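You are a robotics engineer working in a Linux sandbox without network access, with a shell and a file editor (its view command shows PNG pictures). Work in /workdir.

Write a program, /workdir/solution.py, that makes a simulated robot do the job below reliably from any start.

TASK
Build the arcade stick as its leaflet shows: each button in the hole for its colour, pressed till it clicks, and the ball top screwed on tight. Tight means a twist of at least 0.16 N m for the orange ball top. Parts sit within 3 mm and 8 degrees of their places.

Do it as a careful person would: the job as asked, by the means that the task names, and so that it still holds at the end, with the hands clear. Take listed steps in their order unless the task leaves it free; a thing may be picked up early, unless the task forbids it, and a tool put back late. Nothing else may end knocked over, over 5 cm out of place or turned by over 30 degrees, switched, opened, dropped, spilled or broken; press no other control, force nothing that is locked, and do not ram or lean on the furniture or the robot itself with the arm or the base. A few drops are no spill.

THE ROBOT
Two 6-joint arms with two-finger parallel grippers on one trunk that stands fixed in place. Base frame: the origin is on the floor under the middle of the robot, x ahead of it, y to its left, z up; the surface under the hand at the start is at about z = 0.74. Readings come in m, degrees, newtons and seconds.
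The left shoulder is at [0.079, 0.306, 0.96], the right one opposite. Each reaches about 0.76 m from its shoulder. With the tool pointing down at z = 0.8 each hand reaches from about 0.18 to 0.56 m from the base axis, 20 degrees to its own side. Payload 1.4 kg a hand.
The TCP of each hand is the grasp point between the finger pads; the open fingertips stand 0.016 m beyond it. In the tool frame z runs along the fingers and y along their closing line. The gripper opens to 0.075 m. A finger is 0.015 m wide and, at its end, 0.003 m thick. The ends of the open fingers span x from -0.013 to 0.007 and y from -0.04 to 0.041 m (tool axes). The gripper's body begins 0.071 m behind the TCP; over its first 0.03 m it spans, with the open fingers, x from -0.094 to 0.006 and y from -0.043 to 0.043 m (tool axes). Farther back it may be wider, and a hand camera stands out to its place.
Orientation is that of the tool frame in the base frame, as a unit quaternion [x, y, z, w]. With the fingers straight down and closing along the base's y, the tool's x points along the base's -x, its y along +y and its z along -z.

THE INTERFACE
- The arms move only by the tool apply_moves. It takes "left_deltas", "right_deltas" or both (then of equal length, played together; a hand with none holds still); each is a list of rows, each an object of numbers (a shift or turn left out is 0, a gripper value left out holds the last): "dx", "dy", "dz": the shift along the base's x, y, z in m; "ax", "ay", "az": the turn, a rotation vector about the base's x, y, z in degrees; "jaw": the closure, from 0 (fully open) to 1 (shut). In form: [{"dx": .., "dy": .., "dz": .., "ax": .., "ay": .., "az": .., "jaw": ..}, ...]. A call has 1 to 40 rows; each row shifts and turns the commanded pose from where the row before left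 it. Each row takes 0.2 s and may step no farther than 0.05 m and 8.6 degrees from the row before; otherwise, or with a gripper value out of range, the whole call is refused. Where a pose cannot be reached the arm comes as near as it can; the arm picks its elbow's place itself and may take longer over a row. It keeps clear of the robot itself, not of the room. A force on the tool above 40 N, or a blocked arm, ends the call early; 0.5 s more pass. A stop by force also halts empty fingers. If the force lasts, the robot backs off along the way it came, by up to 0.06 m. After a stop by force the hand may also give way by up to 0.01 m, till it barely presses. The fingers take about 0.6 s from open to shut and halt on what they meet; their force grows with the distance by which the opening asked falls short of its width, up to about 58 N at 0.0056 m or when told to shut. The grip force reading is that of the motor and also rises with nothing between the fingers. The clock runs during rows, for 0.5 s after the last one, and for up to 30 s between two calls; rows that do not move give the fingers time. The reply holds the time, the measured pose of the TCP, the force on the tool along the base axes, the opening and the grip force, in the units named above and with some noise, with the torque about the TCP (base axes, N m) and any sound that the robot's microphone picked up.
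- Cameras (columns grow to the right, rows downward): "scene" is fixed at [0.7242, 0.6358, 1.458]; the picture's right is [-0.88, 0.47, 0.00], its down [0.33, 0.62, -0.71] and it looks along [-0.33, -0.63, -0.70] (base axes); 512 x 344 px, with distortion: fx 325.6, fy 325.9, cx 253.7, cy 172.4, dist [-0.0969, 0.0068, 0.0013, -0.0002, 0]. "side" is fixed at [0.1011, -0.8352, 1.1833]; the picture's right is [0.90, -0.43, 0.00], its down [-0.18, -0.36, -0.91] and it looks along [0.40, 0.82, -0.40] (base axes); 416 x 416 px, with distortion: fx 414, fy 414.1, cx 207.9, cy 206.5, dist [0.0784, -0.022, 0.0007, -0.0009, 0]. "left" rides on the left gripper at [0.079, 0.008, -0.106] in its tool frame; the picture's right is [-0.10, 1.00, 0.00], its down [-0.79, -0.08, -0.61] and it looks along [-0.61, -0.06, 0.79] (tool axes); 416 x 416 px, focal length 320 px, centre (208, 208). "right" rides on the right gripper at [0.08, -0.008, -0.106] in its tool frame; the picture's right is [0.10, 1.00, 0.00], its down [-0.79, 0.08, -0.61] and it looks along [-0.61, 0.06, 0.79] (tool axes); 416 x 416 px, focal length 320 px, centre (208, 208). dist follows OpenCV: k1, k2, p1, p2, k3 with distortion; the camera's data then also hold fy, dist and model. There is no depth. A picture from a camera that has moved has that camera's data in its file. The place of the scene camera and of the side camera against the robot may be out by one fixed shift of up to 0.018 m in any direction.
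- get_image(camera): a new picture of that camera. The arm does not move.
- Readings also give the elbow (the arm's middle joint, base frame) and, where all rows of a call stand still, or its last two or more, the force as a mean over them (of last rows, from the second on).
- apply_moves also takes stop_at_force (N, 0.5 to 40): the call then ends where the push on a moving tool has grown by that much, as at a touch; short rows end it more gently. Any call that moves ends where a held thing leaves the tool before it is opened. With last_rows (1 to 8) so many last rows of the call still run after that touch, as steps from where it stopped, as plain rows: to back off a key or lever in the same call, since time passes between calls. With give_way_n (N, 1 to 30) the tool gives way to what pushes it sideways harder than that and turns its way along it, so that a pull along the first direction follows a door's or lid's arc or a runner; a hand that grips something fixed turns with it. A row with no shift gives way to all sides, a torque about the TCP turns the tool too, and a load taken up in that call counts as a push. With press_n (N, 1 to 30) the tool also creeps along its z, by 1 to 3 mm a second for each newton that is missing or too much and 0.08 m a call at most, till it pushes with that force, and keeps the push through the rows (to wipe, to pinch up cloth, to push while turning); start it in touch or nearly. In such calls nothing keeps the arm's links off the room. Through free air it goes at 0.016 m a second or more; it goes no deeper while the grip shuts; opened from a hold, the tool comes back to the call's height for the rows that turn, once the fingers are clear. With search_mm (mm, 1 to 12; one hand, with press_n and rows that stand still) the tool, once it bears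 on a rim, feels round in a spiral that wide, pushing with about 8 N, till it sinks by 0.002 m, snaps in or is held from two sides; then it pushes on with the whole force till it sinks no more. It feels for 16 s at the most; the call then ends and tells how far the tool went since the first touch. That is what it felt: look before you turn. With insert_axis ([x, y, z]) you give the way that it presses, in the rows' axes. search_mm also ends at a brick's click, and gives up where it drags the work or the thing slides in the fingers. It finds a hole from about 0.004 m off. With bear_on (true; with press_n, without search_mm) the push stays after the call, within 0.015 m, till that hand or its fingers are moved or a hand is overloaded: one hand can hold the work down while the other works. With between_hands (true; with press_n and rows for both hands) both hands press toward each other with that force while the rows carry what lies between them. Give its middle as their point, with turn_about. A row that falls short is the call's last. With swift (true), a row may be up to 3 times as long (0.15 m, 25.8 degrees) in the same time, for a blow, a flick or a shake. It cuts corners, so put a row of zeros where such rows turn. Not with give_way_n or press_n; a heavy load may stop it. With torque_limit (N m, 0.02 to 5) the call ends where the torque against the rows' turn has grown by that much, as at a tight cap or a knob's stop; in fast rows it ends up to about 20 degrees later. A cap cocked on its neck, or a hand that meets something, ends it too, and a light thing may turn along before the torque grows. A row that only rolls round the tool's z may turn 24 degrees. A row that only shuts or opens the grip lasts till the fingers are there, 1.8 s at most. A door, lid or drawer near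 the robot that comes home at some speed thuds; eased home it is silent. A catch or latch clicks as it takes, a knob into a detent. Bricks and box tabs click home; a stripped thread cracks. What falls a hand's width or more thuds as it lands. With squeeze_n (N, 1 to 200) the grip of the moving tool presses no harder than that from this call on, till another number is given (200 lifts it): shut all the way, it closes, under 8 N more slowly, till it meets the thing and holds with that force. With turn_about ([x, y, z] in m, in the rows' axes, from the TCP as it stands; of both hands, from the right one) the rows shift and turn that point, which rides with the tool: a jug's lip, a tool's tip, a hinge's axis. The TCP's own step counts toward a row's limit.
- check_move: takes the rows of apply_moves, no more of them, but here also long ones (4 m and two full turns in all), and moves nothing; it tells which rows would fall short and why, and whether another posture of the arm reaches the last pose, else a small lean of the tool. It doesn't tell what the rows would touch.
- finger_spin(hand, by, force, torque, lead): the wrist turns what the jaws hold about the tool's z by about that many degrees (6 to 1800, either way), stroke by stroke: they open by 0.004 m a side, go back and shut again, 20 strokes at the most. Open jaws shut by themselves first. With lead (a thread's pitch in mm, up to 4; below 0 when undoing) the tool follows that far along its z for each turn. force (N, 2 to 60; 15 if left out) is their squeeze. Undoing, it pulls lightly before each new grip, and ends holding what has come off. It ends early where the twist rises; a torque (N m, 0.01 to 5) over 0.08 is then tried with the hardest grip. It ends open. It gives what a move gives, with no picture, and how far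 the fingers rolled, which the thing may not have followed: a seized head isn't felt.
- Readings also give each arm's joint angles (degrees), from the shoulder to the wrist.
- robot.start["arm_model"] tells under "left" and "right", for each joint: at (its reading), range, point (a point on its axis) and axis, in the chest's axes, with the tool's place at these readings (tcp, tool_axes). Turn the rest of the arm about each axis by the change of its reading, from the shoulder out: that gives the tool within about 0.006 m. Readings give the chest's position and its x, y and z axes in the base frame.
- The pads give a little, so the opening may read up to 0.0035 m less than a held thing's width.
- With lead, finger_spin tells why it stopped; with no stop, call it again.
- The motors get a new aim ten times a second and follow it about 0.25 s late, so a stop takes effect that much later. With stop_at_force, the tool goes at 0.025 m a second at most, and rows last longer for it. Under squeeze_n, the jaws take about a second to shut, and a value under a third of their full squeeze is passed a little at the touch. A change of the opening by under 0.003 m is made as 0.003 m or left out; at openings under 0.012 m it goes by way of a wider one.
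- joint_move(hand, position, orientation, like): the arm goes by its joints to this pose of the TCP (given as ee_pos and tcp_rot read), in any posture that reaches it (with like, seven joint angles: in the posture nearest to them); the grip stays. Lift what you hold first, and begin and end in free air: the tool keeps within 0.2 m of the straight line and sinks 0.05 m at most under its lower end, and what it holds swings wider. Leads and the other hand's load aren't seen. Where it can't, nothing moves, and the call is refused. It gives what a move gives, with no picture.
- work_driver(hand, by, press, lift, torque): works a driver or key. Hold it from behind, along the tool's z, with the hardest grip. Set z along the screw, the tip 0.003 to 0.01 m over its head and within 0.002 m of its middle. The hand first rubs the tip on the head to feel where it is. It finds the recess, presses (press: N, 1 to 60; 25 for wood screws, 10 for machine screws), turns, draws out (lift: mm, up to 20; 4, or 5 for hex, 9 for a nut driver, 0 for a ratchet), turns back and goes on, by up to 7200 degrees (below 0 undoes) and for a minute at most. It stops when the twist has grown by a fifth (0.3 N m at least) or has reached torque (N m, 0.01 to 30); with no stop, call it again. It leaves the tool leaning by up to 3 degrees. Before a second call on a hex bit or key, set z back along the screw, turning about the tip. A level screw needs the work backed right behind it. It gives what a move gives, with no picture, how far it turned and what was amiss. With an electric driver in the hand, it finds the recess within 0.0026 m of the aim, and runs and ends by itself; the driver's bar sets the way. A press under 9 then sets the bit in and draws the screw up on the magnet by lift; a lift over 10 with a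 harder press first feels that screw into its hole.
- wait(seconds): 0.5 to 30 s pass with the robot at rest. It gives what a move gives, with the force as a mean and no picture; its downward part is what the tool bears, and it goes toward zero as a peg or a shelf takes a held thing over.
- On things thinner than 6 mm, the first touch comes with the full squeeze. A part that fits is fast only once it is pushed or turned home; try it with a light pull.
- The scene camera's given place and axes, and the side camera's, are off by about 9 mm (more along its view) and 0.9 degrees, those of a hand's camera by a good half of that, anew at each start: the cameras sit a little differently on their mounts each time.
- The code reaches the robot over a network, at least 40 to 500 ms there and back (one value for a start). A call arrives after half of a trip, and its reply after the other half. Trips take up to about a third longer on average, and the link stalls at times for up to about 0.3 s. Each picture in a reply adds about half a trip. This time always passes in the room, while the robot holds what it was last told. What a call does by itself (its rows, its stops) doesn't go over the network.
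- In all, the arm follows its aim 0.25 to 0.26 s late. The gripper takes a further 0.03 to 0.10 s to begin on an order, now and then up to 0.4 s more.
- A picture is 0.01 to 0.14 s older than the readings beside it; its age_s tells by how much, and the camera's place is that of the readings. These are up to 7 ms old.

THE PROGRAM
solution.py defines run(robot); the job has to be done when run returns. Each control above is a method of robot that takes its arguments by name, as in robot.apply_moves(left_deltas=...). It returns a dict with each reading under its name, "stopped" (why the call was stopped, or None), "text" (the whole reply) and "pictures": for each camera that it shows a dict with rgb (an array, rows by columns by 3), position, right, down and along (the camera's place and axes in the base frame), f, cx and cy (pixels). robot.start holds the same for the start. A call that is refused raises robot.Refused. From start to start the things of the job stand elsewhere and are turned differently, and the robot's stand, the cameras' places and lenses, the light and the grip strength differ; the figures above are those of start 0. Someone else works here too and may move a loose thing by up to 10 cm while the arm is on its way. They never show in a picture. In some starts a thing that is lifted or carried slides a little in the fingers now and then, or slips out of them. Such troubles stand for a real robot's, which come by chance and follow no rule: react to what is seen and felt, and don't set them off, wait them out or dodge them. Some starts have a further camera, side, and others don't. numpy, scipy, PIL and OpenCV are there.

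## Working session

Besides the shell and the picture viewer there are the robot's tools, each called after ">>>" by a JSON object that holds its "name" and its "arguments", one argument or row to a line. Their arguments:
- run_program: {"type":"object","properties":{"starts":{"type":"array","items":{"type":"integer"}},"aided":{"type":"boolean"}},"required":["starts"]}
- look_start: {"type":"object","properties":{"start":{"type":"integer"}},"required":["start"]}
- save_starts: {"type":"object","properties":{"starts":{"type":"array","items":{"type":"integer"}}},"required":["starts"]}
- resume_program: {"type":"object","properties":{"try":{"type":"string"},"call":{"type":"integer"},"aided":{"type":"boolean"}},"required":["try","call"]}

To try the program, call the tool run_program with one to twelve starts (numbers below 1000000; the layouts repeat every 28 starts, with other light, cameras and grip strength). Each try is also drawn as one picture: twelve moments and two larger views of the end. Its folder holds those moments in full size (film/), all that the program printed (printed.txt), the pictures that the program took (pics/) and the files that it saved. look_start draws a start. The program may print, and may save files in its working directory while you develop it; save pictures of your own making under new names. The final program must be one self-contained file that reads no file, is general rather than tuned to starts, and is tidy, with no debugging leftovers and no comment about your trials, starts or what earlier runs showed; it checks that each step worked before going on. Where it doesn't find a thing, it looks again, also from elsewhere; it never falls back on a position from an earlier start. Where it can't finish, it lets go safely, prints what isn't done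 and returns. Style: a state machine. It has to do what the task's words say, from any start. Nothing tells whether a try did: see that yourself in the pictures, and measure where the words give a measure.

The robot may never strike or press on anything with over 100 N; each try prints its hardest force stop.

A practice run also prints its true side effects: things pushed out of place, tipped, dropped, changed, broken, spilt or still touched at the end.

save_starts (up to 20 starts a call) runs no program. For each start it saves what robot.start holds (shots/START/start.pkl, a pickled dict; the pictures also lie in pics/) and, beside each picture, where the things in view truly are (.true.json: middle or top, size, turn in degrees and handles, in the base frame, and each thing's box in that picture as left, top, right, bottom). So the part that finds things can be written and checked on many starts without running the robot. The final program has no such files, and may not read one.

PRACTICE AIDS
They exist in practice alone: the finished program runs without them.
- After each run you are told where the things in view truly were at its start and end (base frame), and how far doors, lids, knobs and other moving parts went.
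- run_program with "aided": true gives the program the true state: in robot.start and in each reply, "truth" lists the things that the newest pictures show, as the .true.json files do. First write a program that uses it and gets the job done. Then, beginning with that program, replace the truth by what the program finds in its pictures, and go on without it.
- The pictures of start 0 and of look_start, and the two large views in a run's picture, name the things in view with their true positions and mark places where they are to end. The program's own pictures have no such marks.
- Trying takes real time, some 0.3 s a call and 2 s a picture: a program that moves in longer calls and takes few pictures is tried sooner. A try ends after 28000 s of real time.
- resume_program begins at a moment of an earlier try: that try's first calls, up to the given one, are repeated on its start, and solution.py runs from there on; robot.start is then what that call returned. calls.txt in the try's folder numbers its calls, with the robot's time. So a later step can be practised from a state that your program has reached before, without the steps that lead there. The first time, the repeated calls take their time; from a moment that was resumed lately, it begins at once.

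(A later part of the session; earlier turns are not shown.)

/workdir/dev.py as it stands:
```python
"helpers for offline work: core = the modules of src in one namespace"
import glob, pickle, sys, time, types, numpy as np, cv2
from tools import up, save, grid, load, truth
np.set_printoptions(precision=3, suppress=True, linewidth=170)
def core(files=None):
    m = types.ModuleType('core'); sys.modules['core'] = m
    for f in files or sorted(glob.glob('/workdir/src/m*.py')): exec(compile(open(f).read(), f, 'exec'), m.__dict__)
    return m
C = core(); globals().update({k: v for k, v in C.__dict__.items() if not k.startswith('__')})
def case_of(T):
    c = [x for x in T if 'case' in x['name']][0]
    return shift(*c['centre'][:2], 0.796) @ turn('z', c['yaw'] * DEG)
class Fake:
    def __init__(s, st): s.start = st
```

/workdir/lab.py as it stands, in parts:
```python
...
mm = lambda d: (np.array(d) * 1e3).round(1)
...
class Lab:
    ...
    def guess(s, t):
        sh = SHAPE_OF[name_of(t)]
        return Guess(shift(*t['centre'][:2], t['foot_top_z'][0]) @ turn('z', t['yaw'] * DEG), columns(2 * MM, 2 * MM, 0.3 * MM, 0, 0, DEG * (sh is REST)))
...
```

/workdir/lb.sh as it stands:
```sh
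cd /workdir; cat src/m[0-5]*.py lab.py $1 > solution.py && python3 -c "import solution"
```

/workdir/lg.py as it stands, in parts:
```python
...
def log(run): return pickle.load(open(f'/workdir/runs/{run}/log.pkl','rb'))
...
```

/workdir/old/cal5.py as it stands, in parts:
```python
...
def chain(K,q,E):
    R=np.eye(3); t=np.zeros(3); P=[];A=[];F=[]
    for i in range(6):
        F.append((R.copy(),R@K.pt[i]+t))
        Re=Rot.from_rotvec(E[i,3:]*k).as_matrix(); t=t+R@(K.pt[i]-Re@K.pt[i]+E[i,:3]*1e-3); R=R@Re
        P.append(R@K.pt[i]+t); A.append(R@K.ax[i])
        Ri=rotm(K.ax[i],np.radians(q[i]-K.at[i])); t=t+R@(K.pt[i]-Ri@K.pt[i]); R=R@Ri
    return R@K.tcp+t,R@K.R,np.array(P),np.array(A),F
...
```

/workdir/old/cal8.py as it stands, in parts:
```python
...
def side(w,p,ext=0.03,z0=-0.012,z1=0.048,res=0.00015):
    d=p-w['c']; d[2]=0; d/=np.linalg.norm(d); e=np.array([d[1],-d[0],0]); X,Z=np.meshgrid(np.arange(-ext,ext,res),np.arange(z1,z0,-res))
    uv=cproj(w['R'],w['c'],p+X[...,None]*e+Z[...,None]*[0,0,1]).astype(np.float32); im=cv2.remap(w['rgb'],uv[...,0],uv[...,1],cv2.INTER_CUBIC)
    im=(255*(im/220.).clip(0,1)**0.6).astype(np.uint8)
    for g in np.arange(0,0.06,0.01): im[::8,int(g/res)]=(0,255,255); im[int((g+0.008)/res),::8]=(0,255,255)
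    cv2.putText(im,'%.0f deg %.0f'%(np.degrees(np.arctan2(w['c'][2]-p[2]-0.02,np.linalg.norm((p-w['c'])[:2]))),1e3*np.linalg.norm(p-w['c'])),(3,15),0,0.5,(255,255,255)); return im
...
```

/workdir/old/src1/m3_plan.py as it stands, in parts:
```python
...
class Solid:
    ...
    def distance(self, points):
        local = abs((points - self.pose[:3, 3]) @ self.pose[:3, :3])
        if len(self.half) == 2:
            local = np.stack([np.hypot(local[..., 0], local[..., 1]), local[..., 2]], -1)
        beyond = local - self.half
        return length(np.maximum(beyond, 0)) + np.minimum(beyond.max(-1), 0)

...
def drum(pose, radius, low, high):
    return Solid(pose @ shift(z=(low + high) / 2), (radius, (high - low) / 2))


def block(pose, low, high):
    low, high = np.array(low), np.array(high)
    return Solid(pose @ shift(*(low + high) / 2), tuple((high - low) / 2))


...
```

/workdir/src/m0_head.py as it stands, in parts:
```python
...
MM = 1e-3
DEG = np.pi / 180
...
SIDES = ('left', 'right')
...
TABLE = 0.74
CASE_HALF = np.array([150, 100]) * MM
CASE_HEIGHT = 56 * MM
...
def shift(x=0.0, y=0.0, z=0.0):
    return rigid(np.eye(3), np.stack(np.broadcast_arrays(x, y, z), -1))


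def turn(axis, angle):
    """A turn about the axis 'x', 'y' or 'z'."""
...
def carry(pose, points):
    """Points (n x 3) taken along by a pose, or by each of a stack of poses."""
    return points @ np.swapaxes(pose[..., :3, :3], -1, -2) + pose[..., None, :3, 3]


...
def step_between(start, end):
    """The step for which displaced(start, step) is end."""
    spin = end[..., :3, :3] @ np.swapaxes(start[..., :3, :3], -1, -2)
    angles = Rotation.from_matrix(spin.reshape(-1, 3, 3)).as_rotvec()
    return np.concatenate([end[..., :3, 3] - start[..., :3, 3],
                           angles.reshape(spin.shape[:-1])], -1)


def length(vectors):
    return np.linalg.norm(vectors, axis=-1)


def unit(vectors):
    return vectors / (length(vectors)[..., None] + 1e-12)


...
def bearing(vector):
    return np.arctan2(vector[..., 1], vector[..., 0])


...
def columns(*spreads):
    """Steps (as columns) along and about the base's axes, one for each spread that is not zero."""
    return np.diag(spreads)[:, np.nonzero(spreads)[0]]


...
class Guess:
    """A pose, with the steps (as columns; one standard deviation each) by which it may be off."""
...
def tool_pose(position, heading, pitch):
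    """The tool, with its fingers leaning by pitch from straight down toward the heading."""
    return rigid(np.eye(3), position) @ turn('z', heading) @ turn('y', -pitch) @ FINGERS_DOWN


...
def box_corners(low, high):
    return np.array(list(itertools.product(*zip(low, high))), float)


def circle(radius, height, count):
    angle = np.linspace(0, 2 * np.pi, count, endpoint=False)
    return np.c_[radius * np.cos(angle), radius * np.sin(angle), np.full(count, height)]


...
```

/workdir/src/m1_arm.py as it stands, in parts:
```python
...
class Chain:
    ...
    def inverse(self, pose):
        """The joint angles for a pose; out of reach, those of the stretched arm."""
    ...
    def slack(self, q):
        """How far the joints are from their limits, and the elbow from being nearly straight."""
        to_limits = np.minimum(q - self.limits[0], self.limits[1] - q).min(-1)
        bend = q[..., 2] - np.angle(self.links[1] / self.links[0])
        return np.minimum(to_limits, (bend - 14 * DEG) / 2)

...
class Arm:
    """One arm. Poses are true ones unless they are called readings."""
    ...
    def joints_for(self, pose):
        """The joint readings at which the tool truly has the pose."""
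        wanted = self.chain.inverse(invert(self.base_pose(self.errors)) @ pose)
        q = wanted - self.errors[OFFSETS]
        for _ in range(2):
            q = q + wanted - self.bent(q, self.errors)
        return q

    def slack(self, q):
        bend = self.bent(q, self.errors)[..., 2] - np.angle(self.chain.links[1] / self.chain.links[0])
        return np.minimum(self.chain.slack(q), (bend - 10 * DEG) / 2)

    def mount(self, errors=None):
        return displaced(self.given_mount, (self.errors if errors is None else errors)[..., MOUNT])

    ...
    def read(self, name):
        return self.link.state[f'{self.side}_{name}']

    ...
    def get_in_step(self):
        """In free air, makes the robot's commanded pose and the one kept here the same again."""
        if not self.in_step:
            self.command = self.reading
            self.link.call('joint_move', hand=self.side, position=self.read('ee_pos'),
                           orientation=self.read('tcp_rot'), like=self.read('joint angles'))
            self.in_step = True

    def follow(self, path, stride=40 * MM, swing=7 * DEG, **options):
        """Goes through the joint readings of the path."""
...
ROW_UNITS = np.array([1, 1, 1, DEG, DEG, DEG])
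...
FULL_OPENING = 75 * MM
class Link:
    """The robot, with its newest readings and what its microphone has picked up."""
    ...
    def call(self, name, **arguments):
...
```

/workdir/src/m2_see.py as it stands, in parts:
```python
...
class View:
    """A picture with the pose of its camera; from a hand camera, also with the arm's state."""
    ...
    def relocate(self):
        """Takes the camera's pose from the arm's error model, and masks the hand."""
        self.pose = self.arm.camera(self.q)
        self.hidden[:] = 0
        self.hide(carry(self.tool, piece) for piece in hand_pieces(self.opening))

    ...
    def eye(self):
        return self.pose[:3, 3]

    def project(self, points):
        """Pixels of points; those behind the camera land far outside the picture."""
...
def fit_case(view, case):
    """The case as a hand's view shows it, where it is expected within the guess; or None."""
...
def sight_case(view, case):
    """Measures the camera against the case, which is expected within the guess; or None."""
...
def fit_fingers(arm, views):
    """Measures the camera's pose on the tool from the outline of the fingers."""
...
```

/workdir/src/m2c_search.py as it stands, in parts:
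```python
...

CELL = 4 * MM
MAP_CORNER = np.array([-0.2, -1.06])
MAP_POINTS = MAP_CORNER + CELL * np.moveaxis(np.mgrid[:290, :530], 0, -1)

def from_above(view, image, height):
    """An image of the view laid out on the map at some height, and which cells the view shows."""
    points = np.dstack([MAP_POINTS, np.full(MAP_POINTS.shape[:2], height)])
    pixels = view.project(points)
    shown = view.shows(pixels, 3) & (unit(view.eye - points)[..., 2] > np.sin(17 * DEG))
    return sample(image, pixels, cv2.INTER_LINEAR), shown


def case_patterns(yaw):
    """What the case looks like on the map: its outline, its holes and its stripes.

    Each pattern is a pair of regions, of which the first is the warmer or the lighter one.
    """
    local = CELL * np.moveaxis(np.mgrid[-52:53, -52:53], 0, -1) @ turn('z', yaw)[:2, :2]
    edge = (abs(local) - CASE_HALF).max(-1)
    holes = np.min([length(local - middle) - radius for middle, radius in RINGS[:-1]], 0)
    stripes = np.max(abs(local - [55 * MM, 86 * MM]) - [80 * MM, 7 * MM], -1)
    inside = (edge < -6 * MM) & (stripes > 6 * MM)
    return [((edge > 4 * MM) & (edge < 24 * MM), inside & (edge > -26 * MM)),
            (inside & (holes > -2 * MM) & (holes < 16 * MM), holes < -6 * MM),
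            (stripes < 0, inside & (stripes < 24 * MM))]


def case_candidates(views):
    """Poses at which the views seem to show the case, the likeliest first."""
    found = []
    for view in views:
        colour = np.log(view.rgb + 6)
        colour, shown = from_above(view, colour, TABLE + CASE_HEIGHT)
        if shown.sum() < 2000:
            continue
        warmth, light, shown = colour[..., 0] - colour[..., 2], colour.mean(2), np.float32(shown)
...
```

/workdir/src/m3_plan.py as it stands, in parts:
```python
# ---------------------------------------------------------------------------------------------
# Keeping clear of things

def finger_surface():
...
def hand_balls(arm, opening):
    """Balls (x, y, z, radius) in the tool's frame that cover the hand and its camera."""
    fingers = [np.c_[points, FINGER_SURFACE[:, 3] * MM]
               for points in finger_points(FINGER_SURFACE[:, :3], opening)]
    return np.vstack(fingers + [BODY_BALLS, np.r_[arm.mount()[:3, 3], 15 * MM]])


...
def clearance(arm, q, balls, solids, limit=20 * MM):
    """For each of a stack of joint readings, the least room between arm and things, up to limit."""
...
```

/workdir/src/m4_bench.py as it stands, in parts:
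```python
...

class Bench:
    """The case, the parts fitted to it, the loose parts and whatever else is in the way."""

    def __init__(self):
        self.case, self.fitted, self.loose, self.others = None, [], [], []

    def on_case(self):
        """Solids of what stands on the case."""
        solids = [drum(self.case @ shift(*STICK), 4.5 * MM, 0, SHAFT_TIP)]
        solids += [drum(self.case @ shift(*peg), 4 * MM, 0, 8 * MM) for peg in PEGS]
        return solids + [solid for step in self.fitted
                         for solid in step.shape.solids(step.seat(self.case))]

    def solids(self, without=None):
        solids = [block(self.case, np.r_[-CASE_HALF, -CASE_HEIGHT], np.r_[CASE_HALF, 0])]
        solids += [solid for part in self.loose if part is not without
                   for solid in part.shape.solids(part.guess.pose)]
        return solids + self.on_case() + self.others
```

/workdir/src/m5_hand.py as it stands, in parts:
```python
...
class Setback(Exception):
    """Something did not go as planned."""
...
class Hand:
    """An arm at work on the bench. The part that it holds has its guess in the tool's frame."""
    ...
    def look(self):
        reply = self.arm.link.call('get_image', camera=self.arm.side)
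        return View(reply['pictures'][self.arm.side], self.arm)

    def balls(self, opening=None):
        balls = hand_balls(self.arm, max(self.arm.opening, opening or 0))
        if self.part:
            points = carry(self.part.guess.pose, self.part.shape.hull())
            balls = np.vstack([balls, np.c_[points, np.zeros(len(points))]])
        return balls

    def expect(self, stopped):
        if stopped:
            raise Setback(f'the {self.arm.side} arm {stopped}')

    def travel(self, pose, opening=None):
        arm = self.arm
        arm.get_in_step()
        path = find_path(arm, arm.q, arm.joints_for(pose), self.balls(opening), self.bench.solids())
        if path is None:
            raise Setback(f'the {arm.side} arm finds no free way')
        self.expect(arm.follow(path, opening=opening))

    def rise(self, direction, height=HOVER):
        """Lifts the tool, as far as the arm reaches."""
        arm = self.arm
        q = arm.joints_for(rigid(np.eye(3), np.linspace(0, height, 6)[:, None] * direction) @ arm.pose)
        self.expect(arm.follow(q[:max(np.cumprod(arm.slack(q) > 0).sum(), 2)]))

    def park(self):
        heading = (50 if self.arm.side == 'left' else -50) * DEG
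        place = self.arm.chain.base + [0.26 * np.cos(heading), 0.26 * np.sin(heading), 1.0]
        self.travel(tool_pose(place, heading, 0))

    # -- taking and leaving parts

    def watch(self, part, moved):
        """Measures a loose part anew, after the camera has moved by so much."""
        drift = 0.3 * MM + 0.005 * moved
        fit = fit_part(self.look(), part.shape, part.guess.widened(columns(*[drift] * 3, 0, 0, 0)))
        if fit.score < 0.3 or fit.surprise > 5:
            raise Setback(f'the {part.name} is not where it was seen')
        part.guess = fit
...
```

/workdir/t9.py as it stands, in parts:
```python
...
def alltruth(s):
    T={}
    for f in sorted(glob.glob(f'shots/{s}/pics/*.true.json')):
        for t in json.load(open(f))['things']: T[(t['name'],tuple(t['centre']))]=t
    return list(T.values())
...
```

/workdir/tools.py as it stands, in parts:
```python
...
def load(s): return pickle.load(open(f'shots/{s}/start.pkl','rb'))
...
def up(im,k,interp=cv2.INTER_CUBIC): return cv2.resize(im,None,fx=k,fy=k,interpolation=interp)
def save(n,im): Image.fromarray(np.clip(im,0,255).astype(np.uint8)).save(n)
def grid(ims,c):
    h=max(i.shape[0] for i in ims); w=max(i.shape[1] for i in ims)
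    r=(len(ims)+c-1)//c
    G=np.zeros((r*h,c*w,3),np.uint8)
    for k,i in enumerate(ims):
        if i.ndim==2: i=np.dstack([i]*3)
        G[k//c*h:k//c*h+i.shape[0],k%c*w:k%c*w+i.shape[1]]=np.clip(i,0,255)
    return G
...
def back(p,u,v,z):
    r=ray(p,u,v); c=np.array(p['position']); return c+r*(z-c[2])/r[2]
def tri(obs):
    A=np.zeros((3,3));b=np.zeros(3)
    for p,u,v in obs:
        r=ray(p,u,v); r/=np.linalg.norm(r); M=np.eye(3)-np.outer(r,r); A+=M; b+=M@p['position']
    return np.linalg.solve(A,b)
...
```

View /workdir/v/a.png

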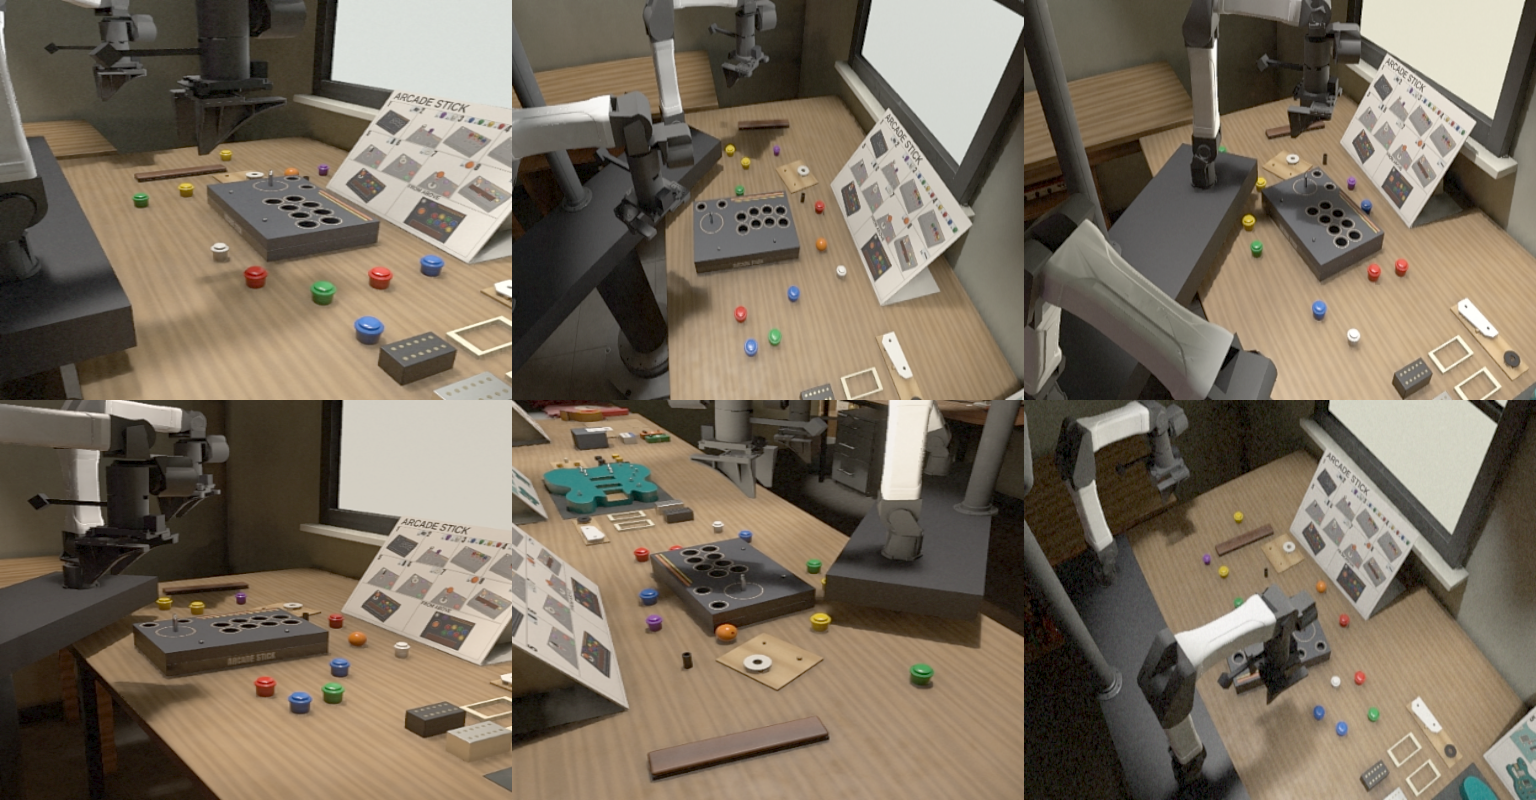

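```bash
cd /workdir && python3 - <<'E'
from dev import *
print(np.array(load(0)['arm_model']['left']['point']))
ims=[]
for s,c in ((21,'scene'),(21,'side'),(15,'scene'),(0,'scene'),(0,'side'),(15,'side')):
    p=load(s)['pictures'][c]; v=View(p); im=(255*(up(p['rgb'],1.5)/255.).clip(0,1)**0.5).astype(np.uint8)
    B=box_corners((-0.14,-0.38,0.83),(0.14,0.38,0.893))
    for i in range(8):
        for j in range(i):
            if (B[i]!=B[j]).sum()==1:
                for u in v.project(np.linspace(B[i],B[j],25)): cv2.circle(im,tuple(np.rint(u*1.5).astype(int)),1,(255,0,255),-1)
    ims.append(im[:600,:700])
save('v/a.png',grid(ims,3))
E
```

```text
[[ 0.06   0.3   -0.041]
 [ 0.079  0.306  0.   ]
 [ 0.079  0.306  0.   ]
 [ 0.106  0.315  0.262]
 [ 0.345  0.395  0.257]
 [ 0.383  0.407  0.183]
 [ 0.346  0.395  0.148]]
```

View /workdir/v/a.png

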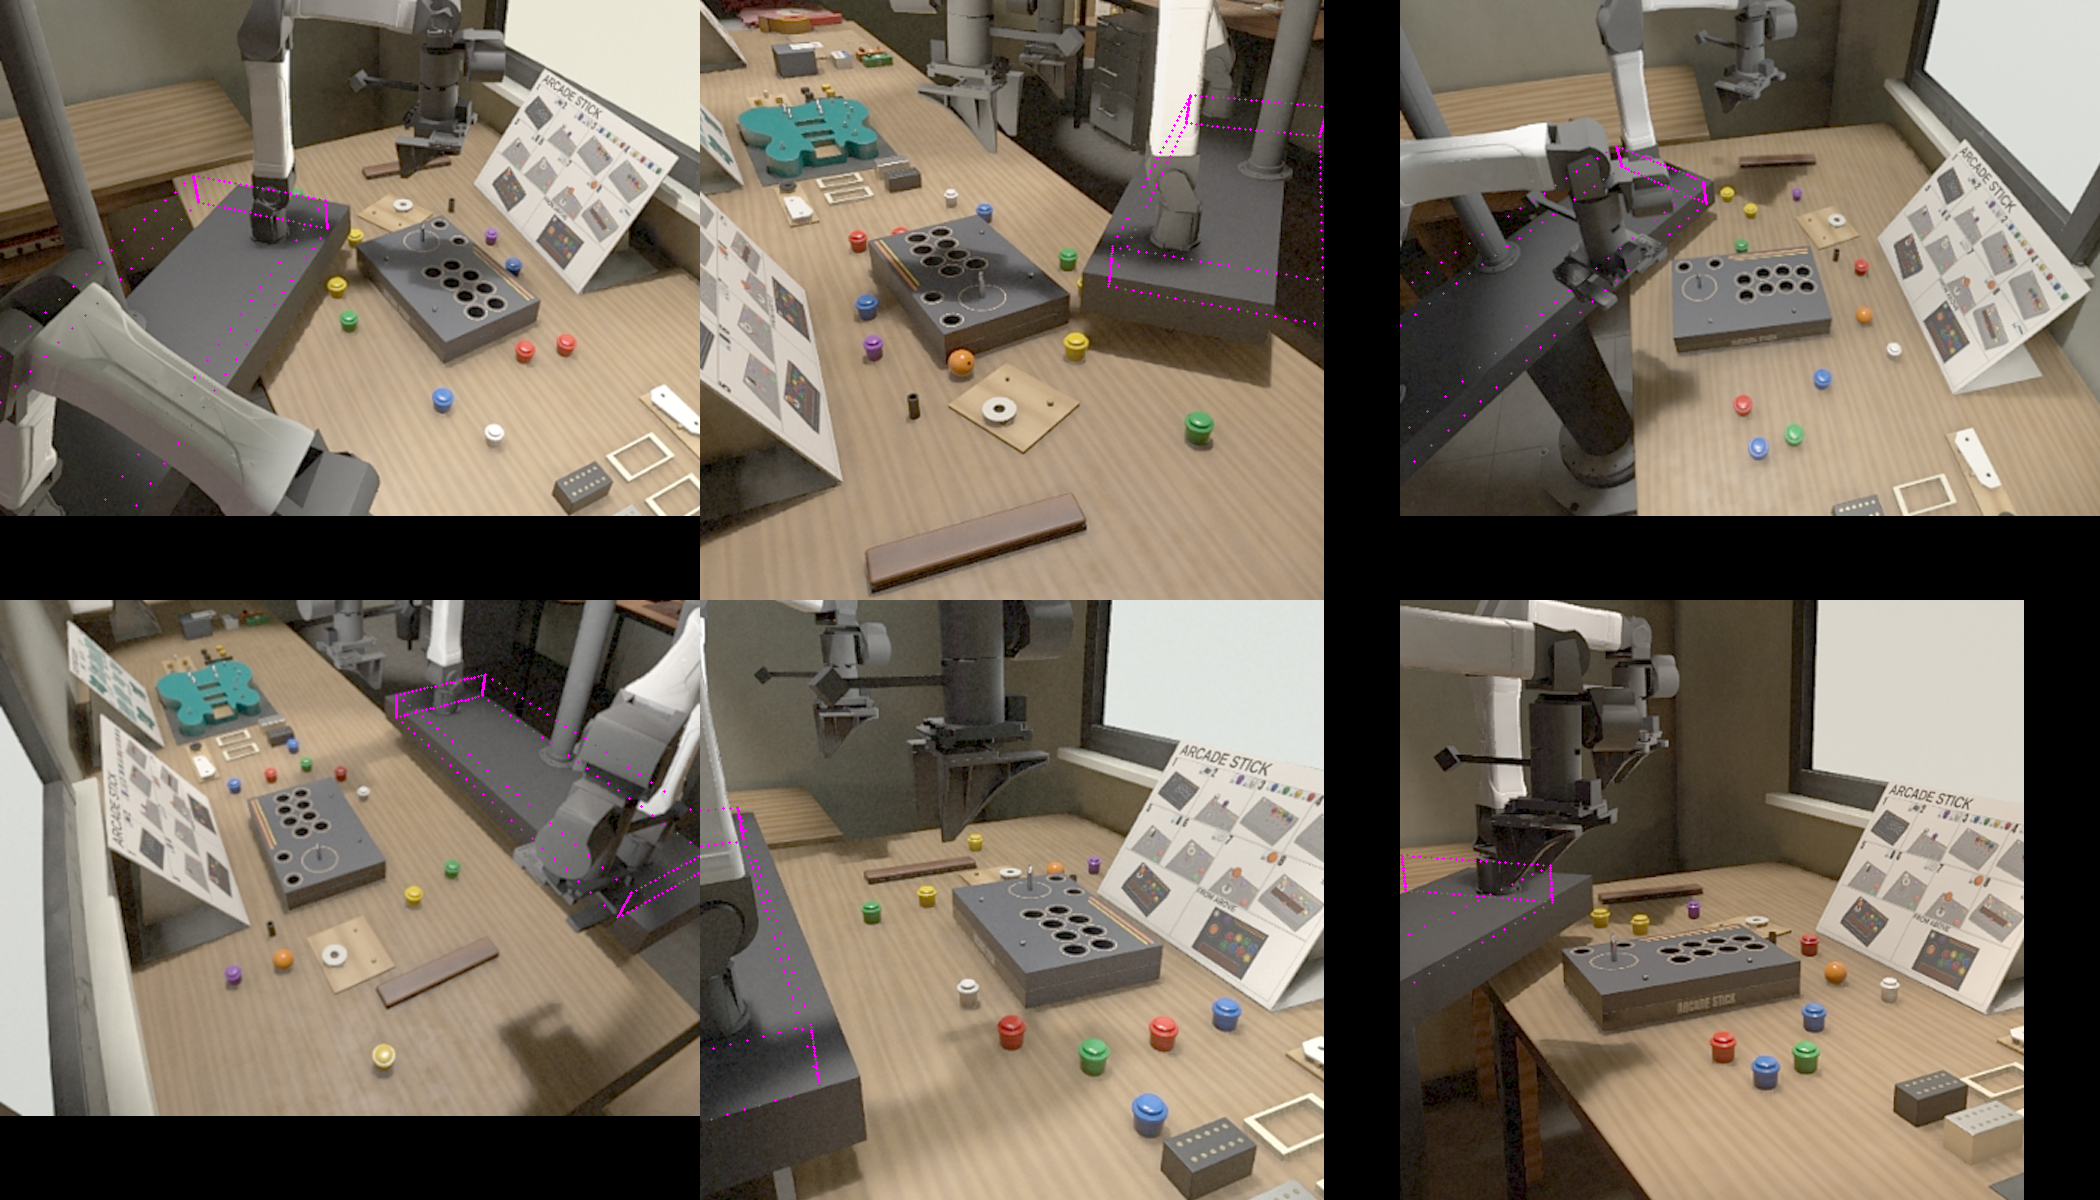

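```bash
cd /workdir && python3 - <<'E'
from tools import *
P=lambda s,c:load(s)['pictures'][c]
o=lambda s,c,u,v:(P(s,c),u/1.5,v/1.5)
print(tri([o(21,'scene',349,205),o(21,'side',383,275),o(15,'scene',313,180),o(15,'side',191,275)]))
print(tri([o(21,'side',383,322),o(15,'side',191,314),o(15,'scene',313,200)]))
print(tri([o(0,'side',158,476),o(0,'scene',386,95)]))
print(back(*o(21,'side',577,305),0.86), back(*o(21,'side',570,170),0.86),back(*o(0,'scene',560,152),0.86),back(*o(15,'scene',97,260),0.86))
from t9 import *
for s in range(28):
    T=[t for t in alltruth(s) if any(w in t['name'] for w in ('button','cover','washer','ball top','palm'))]
    d=[(round(length(np.maximum(abs(np.array(t['centre'][:2]))-[0.15,0.42],0)),3),t['centre'][:2],t['name'][:14]) for t in T]
    print(s,[x for x in sorted(d) if x[0]<0.1])
E
```

```text
[0.16870919 0.4176399  0.87178   ]
[0.15881593 0.42703114 0.8030084 ]
[ 0.15548159 -0.42936578  0.87392437]
[-0.07737536  0.40052403  0.86      ] [-0.04801534 -0.0679453   0.86      ] [-0.09093188 -0.02129245  0.86      ] [-0.08845569 -0.01621762  0.86      ]
0 []
1 [(np.float64(0.064), [0.214, -0.074], 'blue arcade bu')]
2 []
3 [(np.float64(0.059), [0.209, 0.091], 'small purple a'), (np.float64(0.098), [0.248, -0.11], 'blue arcade bu')]
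4 [(np.float64(0.035), [0.185, 0.117], 'orange ball to')]
5 [(np.float64(0.097), [0.247, 0.048], 'orange ball to')]
6 [(np.float64(0.093), [0.243, -0.403], 'blue arcade bu'), (np.float64(0.099), [0.249, -0.067], 'red arcade but')]
7 []
8 [(np.float64(0.07), [0.22, 0.034], 'yellow arcade '), (np.float64(0.098), [0.248, -0.046], 'yellow arcade ')]
9 []
10 []
11 []
12 []
13 []
14 [(np.float64(0.093), [0.243, -0.029], 'small purple a')]
15 [(np.float64(0.089), [0.139, 0.509], 'yellow arcade ')]
16 []
17 [(np.float64(0.092), [0.242, 0.228], 'yellow arcade ')]
18 [(np.float64(0.045), [0.195, 0.244], 'yellow arcade ')]
19 []
20 []
21 [(np.float64(0.031), [0.181, 0.309], 'yellow arcade '), (np.float64(0.046), [0.158, 0.465], 'yellow arcade '), (np.float64(0.084), [0.234, 0.234], 'green arcade b')]
22 []
23 [(np.float64(0.073), [0.223, 0.044], 'yellow arcade '), (np.float64(0.084), [0.234, -0.259], 'red arcade but')]
24 []
25 []
26 [(np.float64(0.057), [0.207, -0.208], 'blue arcade bu')]
27 []
```

```bash
cd /workdir
python3 - <<'E'
p='/workdir/src/m3_plan.py'; s=open(p).read()
s=s.replace('''# ---------------------------------------------------------------------------------------------
# Choosing how to move a part
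''','''def vantages(arm, balls, solids, target, nearest, count):
    """Tool poses, unlike each other, from which the camera sees the target from close by."""
    rng, n = np.random.default_rng(0), 4000
    headings = bearing(target - arm.chain.base) + rng.uniform(-80, 80, n) * DEG
    tools = (tool_pose(np.zeros(3), headings, rng.uniform(-35, 40, n) * DEG)
             @ turn('x', rng.uniform(-15, 15, n) * DEG))
    cameras, distances = tools @ arm.mount(), nearest + rng.uniform(0, 0.6, n) ** 2
    aims = unit(cameras[:, :3, 2] - 0.3 * cameras[:, :3, 1])
    tools[:, :3, 3] = (target + rng.normal(size=(n, 3)) * [1, 1, 0] * distances[:, None] / 10
                       - aims * distances[:, None] - cameras[:, :3, 3])
    q = arm.joints_for(tools)
    good = np.flatnonzero((arm.slack(q) > 4 * DEG) & (aims[:, 2] < -0.4))
    good = good[np.argsort(distances[good])][:800]
    good = good[clearance(arm, q[good], balls, solids, 40 * MM) > 35 * MM][:300]
    if not len(good):
        return []
    q = q[good] * [3, 2, 2, 1, 1.5, 0.7]
    chosen = [length(q - q.mean(0)).argmin()]
    while len(chosen) < min(count, len(q)):
        chosen.append(length(q[:, None] - q[chosen]).min(1).argmax())
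    return list(tools[good[chosen]])


# ---------------------------------------------------------------------------------------------
# Choosing how to move a part
''')
open(p,'w').write(s)
p='/workdir/src/m4_bench.py'; s=open(p).read()
s=s.replace('''class Bench:''','''ROBOT_BODY = ([block(np.eye(4), (-0.11, -0.428, 0.80), (0.163, 0.428, 0.875)),
               drum(shift(-0.08), 0.05, 0.87, 1.6)]
              + [drum(shift(0.06, y), 0.05, 0.87, 1.0) for y in (-0.3, 0.3)])


class Bench:''')
s=s.replace('''        solids = [block(self.case, np.r_[-CASE_HALF, -CASE_HEIGHT], np.r_[CASE_HALF, 0])]
        solids += [solid for part in self.loose if part is not without
                   for solid in part.shape.solids(part.guess.pose)]
        return solids + self.on_case() + self.others
''','''        solids = [solid for part in self.loose if part is not without
                  for solid in part.shape.solids(part.guess.pose)]
        if self.case is not None:
            solids += [block(self.case, np.r_[-CASE_HALF, -CASE_HEIGHT], np.r_[CASE_HALF, 0])]
            solids += self.on_case()
        return solids + self.others + ROBOT_BODY
''')
open(p,'w').write(s)
E
sed -i "s/        s.bench.others = \[block.*$//" lab.py
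cat > e11.py <<'E'
def experiment(L):
    arm = L.arms['left']; arm.get_in_step(); H = L.hands['left']; B = L.bench
    body = ROBOT_BODY
    for head, pitch, y, z in [(0, 0, 0.1, 0.78), (0, -40, 0.3, 0.765), (0, -40, 0.2, 0.765), (-90, 0, 0.1, 0.765), (-90, 30, 0.0, 0.765), (-120, 30, 0.0, 0.765), (-60, -20, 0.15, 0.765), (0, -25, 0.15, 0.86)]:
        o = []
        for x in np.arange(0.30, 0.13, -0.005):
            T = tool_pose([x, y, z], head * DEG, pitch * DEG); q = arm.chain.inverse(T)
            if arm.chain.slack(q) < 0: o.append('%.3f limit' % x); continue
            st = step_between(arm.command, shift(0.05, 0, 0.05) @ T); rows = [st, [-0.05, 0, -0.05, 0, 0, 0]]
            r = L.robot.check_move(left_deltas=[dict(zip(('dx', 'dy', 'dz', 'ax', 'ay', 'az'), (np.array(s) / ROW_UNITS).tolist())) for s in rows])
            bad = {k: v for k, v in r.items() if 'short' in k}
            if bad:
                arm.errors = 0 * arm.errors
                print(head, pitch, y, z, 'x %.3f' % x, 'room', mm(clearance(arm, q[None], hand_balls(arm, 0.075), body, 0.1) if 0 else min((s.distance(carry(T, hand_balls(arm, 0.075)[:, :3])) - hand_balls(arm, 0.075)[:, 3]).min() for s in body)), str(bad)[:300]); break
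        else: print(head, pitch, 'never', o[:1])
    print(r)
E
sh lb.sh e11.py
```

```text
(no output)
```

>>> {"name": "run_program", "arguments": {
  "starts": [0],
  "aided": true
}}

```text
start 0: the program ran to its end; ended at 8 s after 97 calls; force stops 0; side effects: none; picture: runs/021_start0/film.png
truly, at the start (base frame, m): grey arcade stick case middle [0.509, -0.104, 0.789], turned -93.0 degrees; black shaft cover middle [0.661, 0.073, 0.755], turned -107.0 degrees; white dust washer middle [0.583, 0.175, 0.755], turned -90.0 degrees; wooden palm rest middle [0.439, 0.281, 0.748], turned -1.0 degrees; red arcade button middle [0.356, -0.301, 0.756], turned 46.0 degrees; yellow arcade button middle [0.593, 0.372, 0.756], turned -7.0 degrees; green arcade button middle [0.417, -0.379, 0.756], turned -136.0 degrees; blue arcade button middle [0.417, -0.476, 0.756], turned 83.0 degrees; green arcade button middle [0.295, 0.099, 0.756], turned -25.0 degrees; blue arcade button middle [0.604, -0.377, 0.756], turned -157.0 degrees; red arcade button middle [0.512, -0.377, 0.756], turned -20.0 degrees; yellow arcade button middle [0.398, 0.125, 0.756], turned -175.0 degrees; small white arcade button middle [0.344, -0.201, 0.756], turned 179.0 degrees; small purple arcade button middle [0.748, 0.136, 0.756], turned -99.0 degrees; orange ball top middle [0.664, 0.144, 0.756], turned -2.0 degrees; black pickup middle [0.43, -0.54, 0.757], turned -90.0 degrees
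truly, at the end (base frame, m): grey arcade stick case middle [0.509, -0.104, 0.789], turned -93.0 degrees; black shaft cover middle [0.661, 0.073, 0.755], turned -107.0 degrees; white dust washer middle [0.583, 0.175, 0.755], turned -90.0 degrees; wooden palm rest middle [0.439, 0.281, 0.748], turned -1.0 degrees; red arcade button middle [0.356, -0.301, 0.756], turned 46.0 degrees; yellow arcade button middle [0.593, 0.372, 0.756], turned -7.0 degrees; green arcade button middle [0.417, -0.379, 0.756], turned -136.0 degrees; blue arcade button middle [0.417, -0.476, 0.756], turned 83.0 degrees; green arcade button middle [0.295, 0.099, 0.756], turned -25.0 degrees; blue arcade button middle [0.604, -0.377, 0.756], turned -157.0 degrees; red arcade button middle [0.512, -0.377, 0.756], turned -20.0 degrees; yellow arcade button middle [0.398, 0.125, 0.756], turned -175.0 degrees; small white arcade button middle [0.344, -0.201, 0.756], turned 179.0 degrees; small purple arcade button middle [0.748, 0.136, 0.756], turned -99.0 degrees; orange ball top middle [0.664, 0.144, 0.756], turned -2.0 degrees; black pickup middle [0.43, -0.54, 0.757], turned -90.0 degrees
.0 degrees; another posture of the arm reaches the last pose)', 'truth': [{'name': 'grey arcade stick case', 'centre': [0.509, -0.104, 0.789], 'size': [0.3, 0.2, 0.098], 'yaw': -93.0, 'tilt': 0, 'foot_top_z': [0.74, 0.838]}, {'name': 'black shaft cover', 'centre': [0.661, 0.073, 0.755], 'size': [0.014, 0.014, 0.031], 'yaw': -107.0, 'tilt': 0, 'foot_top_z': [0.74, 0.771]}, {'name': 'white dust washer', 'centre': [0.583, 0.175, 0.755], 'size': [0.042, 0.042, 0.002], 'yaw': -90.0, 'tilt': 0, 'foot_top_z': [0.754, 0.756]}, {'name': 'wooden palm rest', 'centre': [0.439, 0.281, 0.748], 'size': [0.22, 0.04, 0.017],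 'yaw': -1.0, 'tilt': 0, 'foot_top_z': [0.74, 0.757]}, {'name': 'red arcade button', 'centre': [0.356, -0.301, 0.756], 'size': [0.034, 0.034, 0.033], 'yaw': 46.0, 'tilt': 0, 'foot_top_z': [0.74, 0.773]}, {'name': 'yellow arcade button', 'centre': [0.593, 0.372, 0.756], 'size': [0.034, 0.034, 0.033], 'yaw': -7.0, 'tilt': 0, 'foot_top_z': [0.74, 0.773]}, {'name': 'green arcade button', 'centre': [0.417, -0.379, 0.756], 'size': [0.034, 0.034, 0.033], 'yaw': -136.0, 'tilt': 0, 'foot_top_z': [0.74, 0.773]}, {'name': 'blue arcade button', 'centre': [0.417, -0.476, 0.756], 'size': [0.034, 0.034, 0.033], 'yaw': 83.0, 'tilt': 0, 'foot_top_z': [0.74, 0.773]}, {'name': 'green arcade button', 'centre': [0.295, 0.099, 0.756], 'size': [0.034, 0.034, 0.033], 'yaw': -25.0, 'tilt': 0, 'foot_top_z': [0.74, 0.773]}, {'name': 'blue arcade button', 'centre': [0.604, -0.377, 0.756], 'size': [0.034, 0.034, 0.033], 'yaw': -157.0, 'tilt': 0, 'foot_top_z': [0.74, 0.773]}, {'name': 'red arcade button', 'centre': [0.512, -0.377, 0.756], 'size': [0.034, 0.034, 0.033], 'yaw': -20.0, 'tilt': 0, 'foot_top_z': [0.74, 0.773]}, {'name': 'yellow arcade button', 'centre': [0.398, 0.125, 0.756], 'size': [0.034, 0.034, 0.033], 'yaw': -175.0, 'tilt': 0, 'foot_top_z': [0.74, 0.773]}, {'name': 'small white arcade button', 'centre': [0.344, -0.201, 0.756], 'size': [0.028, 0.028, 0.033], 'yaw': 179.0, 'tilt': 0, 'foot_top_z': [0.74, 0.773]}, {'name': 'small purple arcade button', 'centre': [0.748, 0.136, 0.756], 'size': [0.028, 0.028, 0.033], 'yaw': -99.0, 'tilt': 0, 'foot_top_z': [0.74, 0.773]}, {'name': 'orange ball top', 'centre': [0.664, 0.144, 0.756], 'size': [0.034, 0.034, 0.033], 'yaw': -2.0, 'tilt': 0, 'foot_top_z': [0.74, 0.773]}, {'name': 'black pickup', 'centre': [0.43, -0.54, 0.757], 'size': [0.038, 0.07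, 0.034], 'yaw': -90.0, 'tilt': 0, 'foot_top_z': [0.74, 0.774]}], 'pictures': {}}
```

```bash
cd /workdir && head -8 runs/021_start0/printed.txt | cut -c1-400; python3 -c "
from lg import *
L=log('021_start0'); print(L[2][2]['text'], [k for k in L[2][2]])"
```

```text
0 0 0.1 0.78 x 0.165 room -15.0 {'left hand would fall short': "row 2 (row 2: the arm would meet the robot's body; short by 0.009 m and 0.0 degrees; no clear posture reaches the last pose from here; it does with the tool turned by [0.0, 30.0, 0.0] degrees about the base axes)"}
0 -40 0.3 0.765 x 0.300 room 129.1 {'left hand would fall short': 'row 1 (row 1: joint 4 at its end (1 is at the shoulder); short by 0.006 m and 1.0 degrees; another posture of the arm reaches the last pose)'}
0 -40 0.2 0.765 x 0.300 room 129.1 {'left hand would fall short': 'row 1 (row 1: joint 4 at its end (1 is at the shoulder); short by 0.018 m and 3.0 degrees; another posture of the arm reaches the last pose)'}
-90 0 0.1 0.765 x 0.225 room -3.5 {'left hand would fall short': "row 2 (row 2: the arm would meet the robot's body; short by 0.004 m and 0.0 degrees; no clear posture reaches the last pose from here; it does with the tool turned by [0.0, 15.0, 0.0] degrees about the base axes)"}
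-90 30 0.0 0.765 x 0.225 room -3.5 {'left hand would fall short': "row 2 (row 2: the arm would meet the robot's body; short by 0.004 m and 0.0 degrees; no clear posture reaches the last pose from here; it does with the tool turned by [0.0, 13.0, -8.0] degrees about the base axes)"}
-120 30 0.0 0.765 x 0.240 room 12.7 {'left hand would fall short': "row 2 (row 2: the arm would meet the robot's body; short by 0.006 m and 0.0 degrees; no clear posture reaches the last pose from here; it does with the tool turned by [6.0, 11.0, -7.0] degrees about the base axes)"}
-60 -20 0.15 0.765 x 0.205 room -9.9 {'left hand would fall short': "row 2 (row 2: the arm would meet the robot's body; short by 0.01 m and 0.0 degrees; no clear posture reaches the last pose from here; it does with the tool turned by [-7.0, 12.0, 5.0] degrees about the base axes)"}
0 -25 0.15 0.86 x 0.300 room 124.3 {'left hand would fall short': 'row 1 (row 1: joint 4 at its end (1 is at the shoulder); short by 0.022 m and 2.0 degrees; another posture of the arm reaches the last pose)'}
every row is in reach ['stopped', 'text', 'every row is in reach', 'truth', 'pictures']
```

```bash
cd /workdir && sed -i 's/block(np.eye(4), (-0.11, -0.428, 0.80), (0.163, 0.428, 0.875))/block(np.eye(4), (-0.11, -0.43, 0.80), (0.165, 0.43, 0.877))/' src/m4_bench.py && python3 - <<'E'
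p='/workdir/src/m2c_search.py'; s=open(p).read()
s=s.replace("CELL = 4 * MM","CELL = 5 * MM").replace("np.mgrid[:290, :530]","np.mgrid[:230, :425]").replace("np.mgrid[-52:53, -52:53]","np.mgrid[-42:43, -42:43]")
old=s[s.index("def case_candidates"):]
new='''def case_matches(view):
    """For each yaw, the pose at which the view looks most like the case, after its score (up to 3)."""
    colour, shown = from_above(view, np.log(view.rgb + 6), TABLE + CASE_HEIGHT)
    if shown.sum() < 1500:
        return []
    rows, columns_ = np.nonzero(shown)
    window = np.s_[rows.min():rows.max() + 1, columns_.min():columns_.max() + 1]
    colour, shown = colour[window], np.float32(shown[window])
    warmth, light = (np.dstack([shown, shown * image, shown * image ** 2])
                     for image in (colour[..., 0] - colour[..., 2], colour.mean(2)))
    matches = []
    for yaw in np.arange(0, 360, 7.5) * DEG:
        score = 0
        for image, regions in zip((warmth, light, warmth), case_patterns(yaw)):
            count, first, second = np.moveaxis(
                [cv2.filter2D(image, -1, np.float32(region / region.sum()),
                              borderType=cv2.BORDER_CONSTANT) for region in regions], -1, 0)
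            mean = first / (count + 1e-3)
            spread = np.maximum(second / (count + 1e-3) - mean ** 2, 0).sum(0)
            step = mean[0] - mean[1]
            score = score + count.min(0) * step / np.sqrt(step ** 2 + 2 * spread + 0.01)
        cell = np.unravel_index(score.argmax(), score.shape)
        matches.append((score[cell], shift(*MAP_POINTS[window][cell], TABLE + CASE_HEIGHT) @ turn('z', yaw)))
    return matches


def case_candidates(views):
    """Poses at which the views seem to show the case, the likeliest first."""
    matches, poses = [], []
    for view in views:
        matches = sorted(matches + case_matches(view), key=lambda match: -match[0])
        if matches and matches[0][0] > 2.2:
            break
    for _, pose in matches:
        if all(length(step_between(pose, other) / np.repeat([0.04, 20 * DEG], 3)) > 1 for other in poses):
            poses.append(pose)
    return poses


'''
s=s.replace(old,new); open(p,'w').write(s)
p='/workdir/src/m5_hand.py'; s=open(p).read()
s=s.replace('''        self.expect(arm.follow(path, opening=opening))
''','''        self.expect(arm.follow(path, opening=opening))
        if length(step_between(arm.command, arm.reading) / np.repeat([25 * MM, 6 * DEG], 3)) > 1:
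            arm.in_step = False
            raise Setback(f'the {arm.side} arm falls short')
''')
old=s[s.index("    def park(self)"):s.index("    # -- taking and leaving")]
new='''    def station(self, heading, reach, height, pitch):
        """A pose of the tool round the arm's base; the heading counts toward the arm's own side."""
        heading *= np.sign(self.arm.chain.base[1]) * DEG
        place = self.arm.chain.base + [reach * np.cos(heading), reach * np.sin(heading), height]
        return tool_pose(place, heading, pitch * DEG)

    def park(self):
        self.travel(self.station(60, 0.24, 1.0, 0))

    def views_from(self, poses):
        """Looks from those of the poses that the hand can get to."""
        views = []
        for pose in poses:
            try:
                self.travel(pose, None if self.part else FULL_OPENING)
            except Setback:
                continue
            views.append(self.look())
        return views

    def views_of(self, target, nearest, count):
        return self.views_from(vantages(self.arm, self.balls(FULL_OPENING), self.bench.solids(),
                                        target, nearest, count))

    def survey(self, swing):
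        """Looks all round from high up; swing (degrees) turns the whole tour."""
        rounds = (0.25, 0.95, -17), (0.24, 1.03, 6), (0.41, 0.97, 12)
        views = self.views_from(self.station(heading + swing, *pose)
                                for k, pose in enumerate(rounds)
                                for heading in range(100 - 12 * k, -55, -35)[::(-1) ** k])
        self.park()
        return views

'''
s=s.replace(old,new); open(p,'w').write(s)
E
cat > src/m6_builder.py <<'E'
# ---------------------------------------------------------------------------------------------
# The state machine

ROUGH_DOUBT = columns(20 * MM, 20 * MM, 0, 0, 0, 4 * DEG)
CASE_SPREAD = np.r_[20 * MM, 20 * MM, 1e-6, 1e-6, 1e-6, 4 * DEG]


class Builder:
    """Each state is a method that returns the next state."""

    def __init__(self, robot):
        self.link, self.bench = Link(robot), Bench()
        self.hands = [Hand(Arm(self.link, side), self.bench) for side in SIDES]
        self.views, self.surveys = [], 0

    def nearest_hand(self, place):
        return min(self.hands, key=lambda hand: length(place - hand.arm.chain.base))

    def fixed_views(self):
        return [View(self.link.call('get_image', camera=name)['pictures'][name])
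                for name in ('scene', 'side') if name in self.link.robot.start['pictures']]

    def look_around(self):
        swing = (0, 12, -10)[self.surveys % 3]
        self.views = [view for hand in self.hands for view in hand.survey(swing)]
        self.surveys += 1
        return self.find_case

    def find_case(self):
        """Looks closely at each place that seems to be the case, till the printed rings bear it out."""
        for pose in case_candidates(self.fixed_views() + self.views)[:5]:
            self.bench.case, hand = pose, self.nearest_hand(pose[:3, 3])
            for view in hand.views_of(pose[:3, 3], 0.3, 2):
                fit = fit_case(view, Guess(pose, ROUGH_DOUBT))
                if fit and fit.matched > 180 and fit.share > 0.7:
                    self.bench.case = shift(*fit.pose[:2, 3], TABLE + CASE_HEIGHT) @ turn('z', bearing(fit.pose[:3, 0]))
                    self.views.append(view)
                    return self.calibrate
            hand.park()
        self.bench.case = None
        raise Setback('the case is not to be seen')

    def calibrate(self):
        """Has each arm look at the case from many postures, and fits its errors to what it sees."""
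        first = self.nearest_hand(self.bench.case[:3, 3])
        for hand in sorted(self.hands, key=lambda hand: hand is not first):
            arm = hand.arm
            self.views += hand.views_of(self.bench.case[:3, 3], 0.2, 7)
            hand.park()
            views = [view for view in self.views if view.arm is arm][::-1]
            arm.finger_fit = fit_fingers(arm, views[:12])
            for view in views:
                view.relocate()
                sighting = sight_case(view, Guess(self.bench.case, ROUGH_DOUBT / (1 + 3 * len(arm.sightings))))
                if sighting:
                    arm.sightings.append(sighting)
                    self.bench.case, _ = calibrate_arms([hand.arm for hand in self.hands], self.bench.case)
        return None
E
grep -n "def calibrate" -A32 src/m1_arm.py | head -5
```

```text
142:    def calibrate(self, case, case_spread):
143-        """Fits the errors to the sightings of the case and of the fingers; returns the case's pose."""
144-        q = np.array([s.q for s in self.sightings])
145-        seen = case @ np.array([s.camera for s in self.sightings])
146-        weights = np.array([np.linalg.inv(np.linalg.cholesky(s.noise)) for s in self.sightings])
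```

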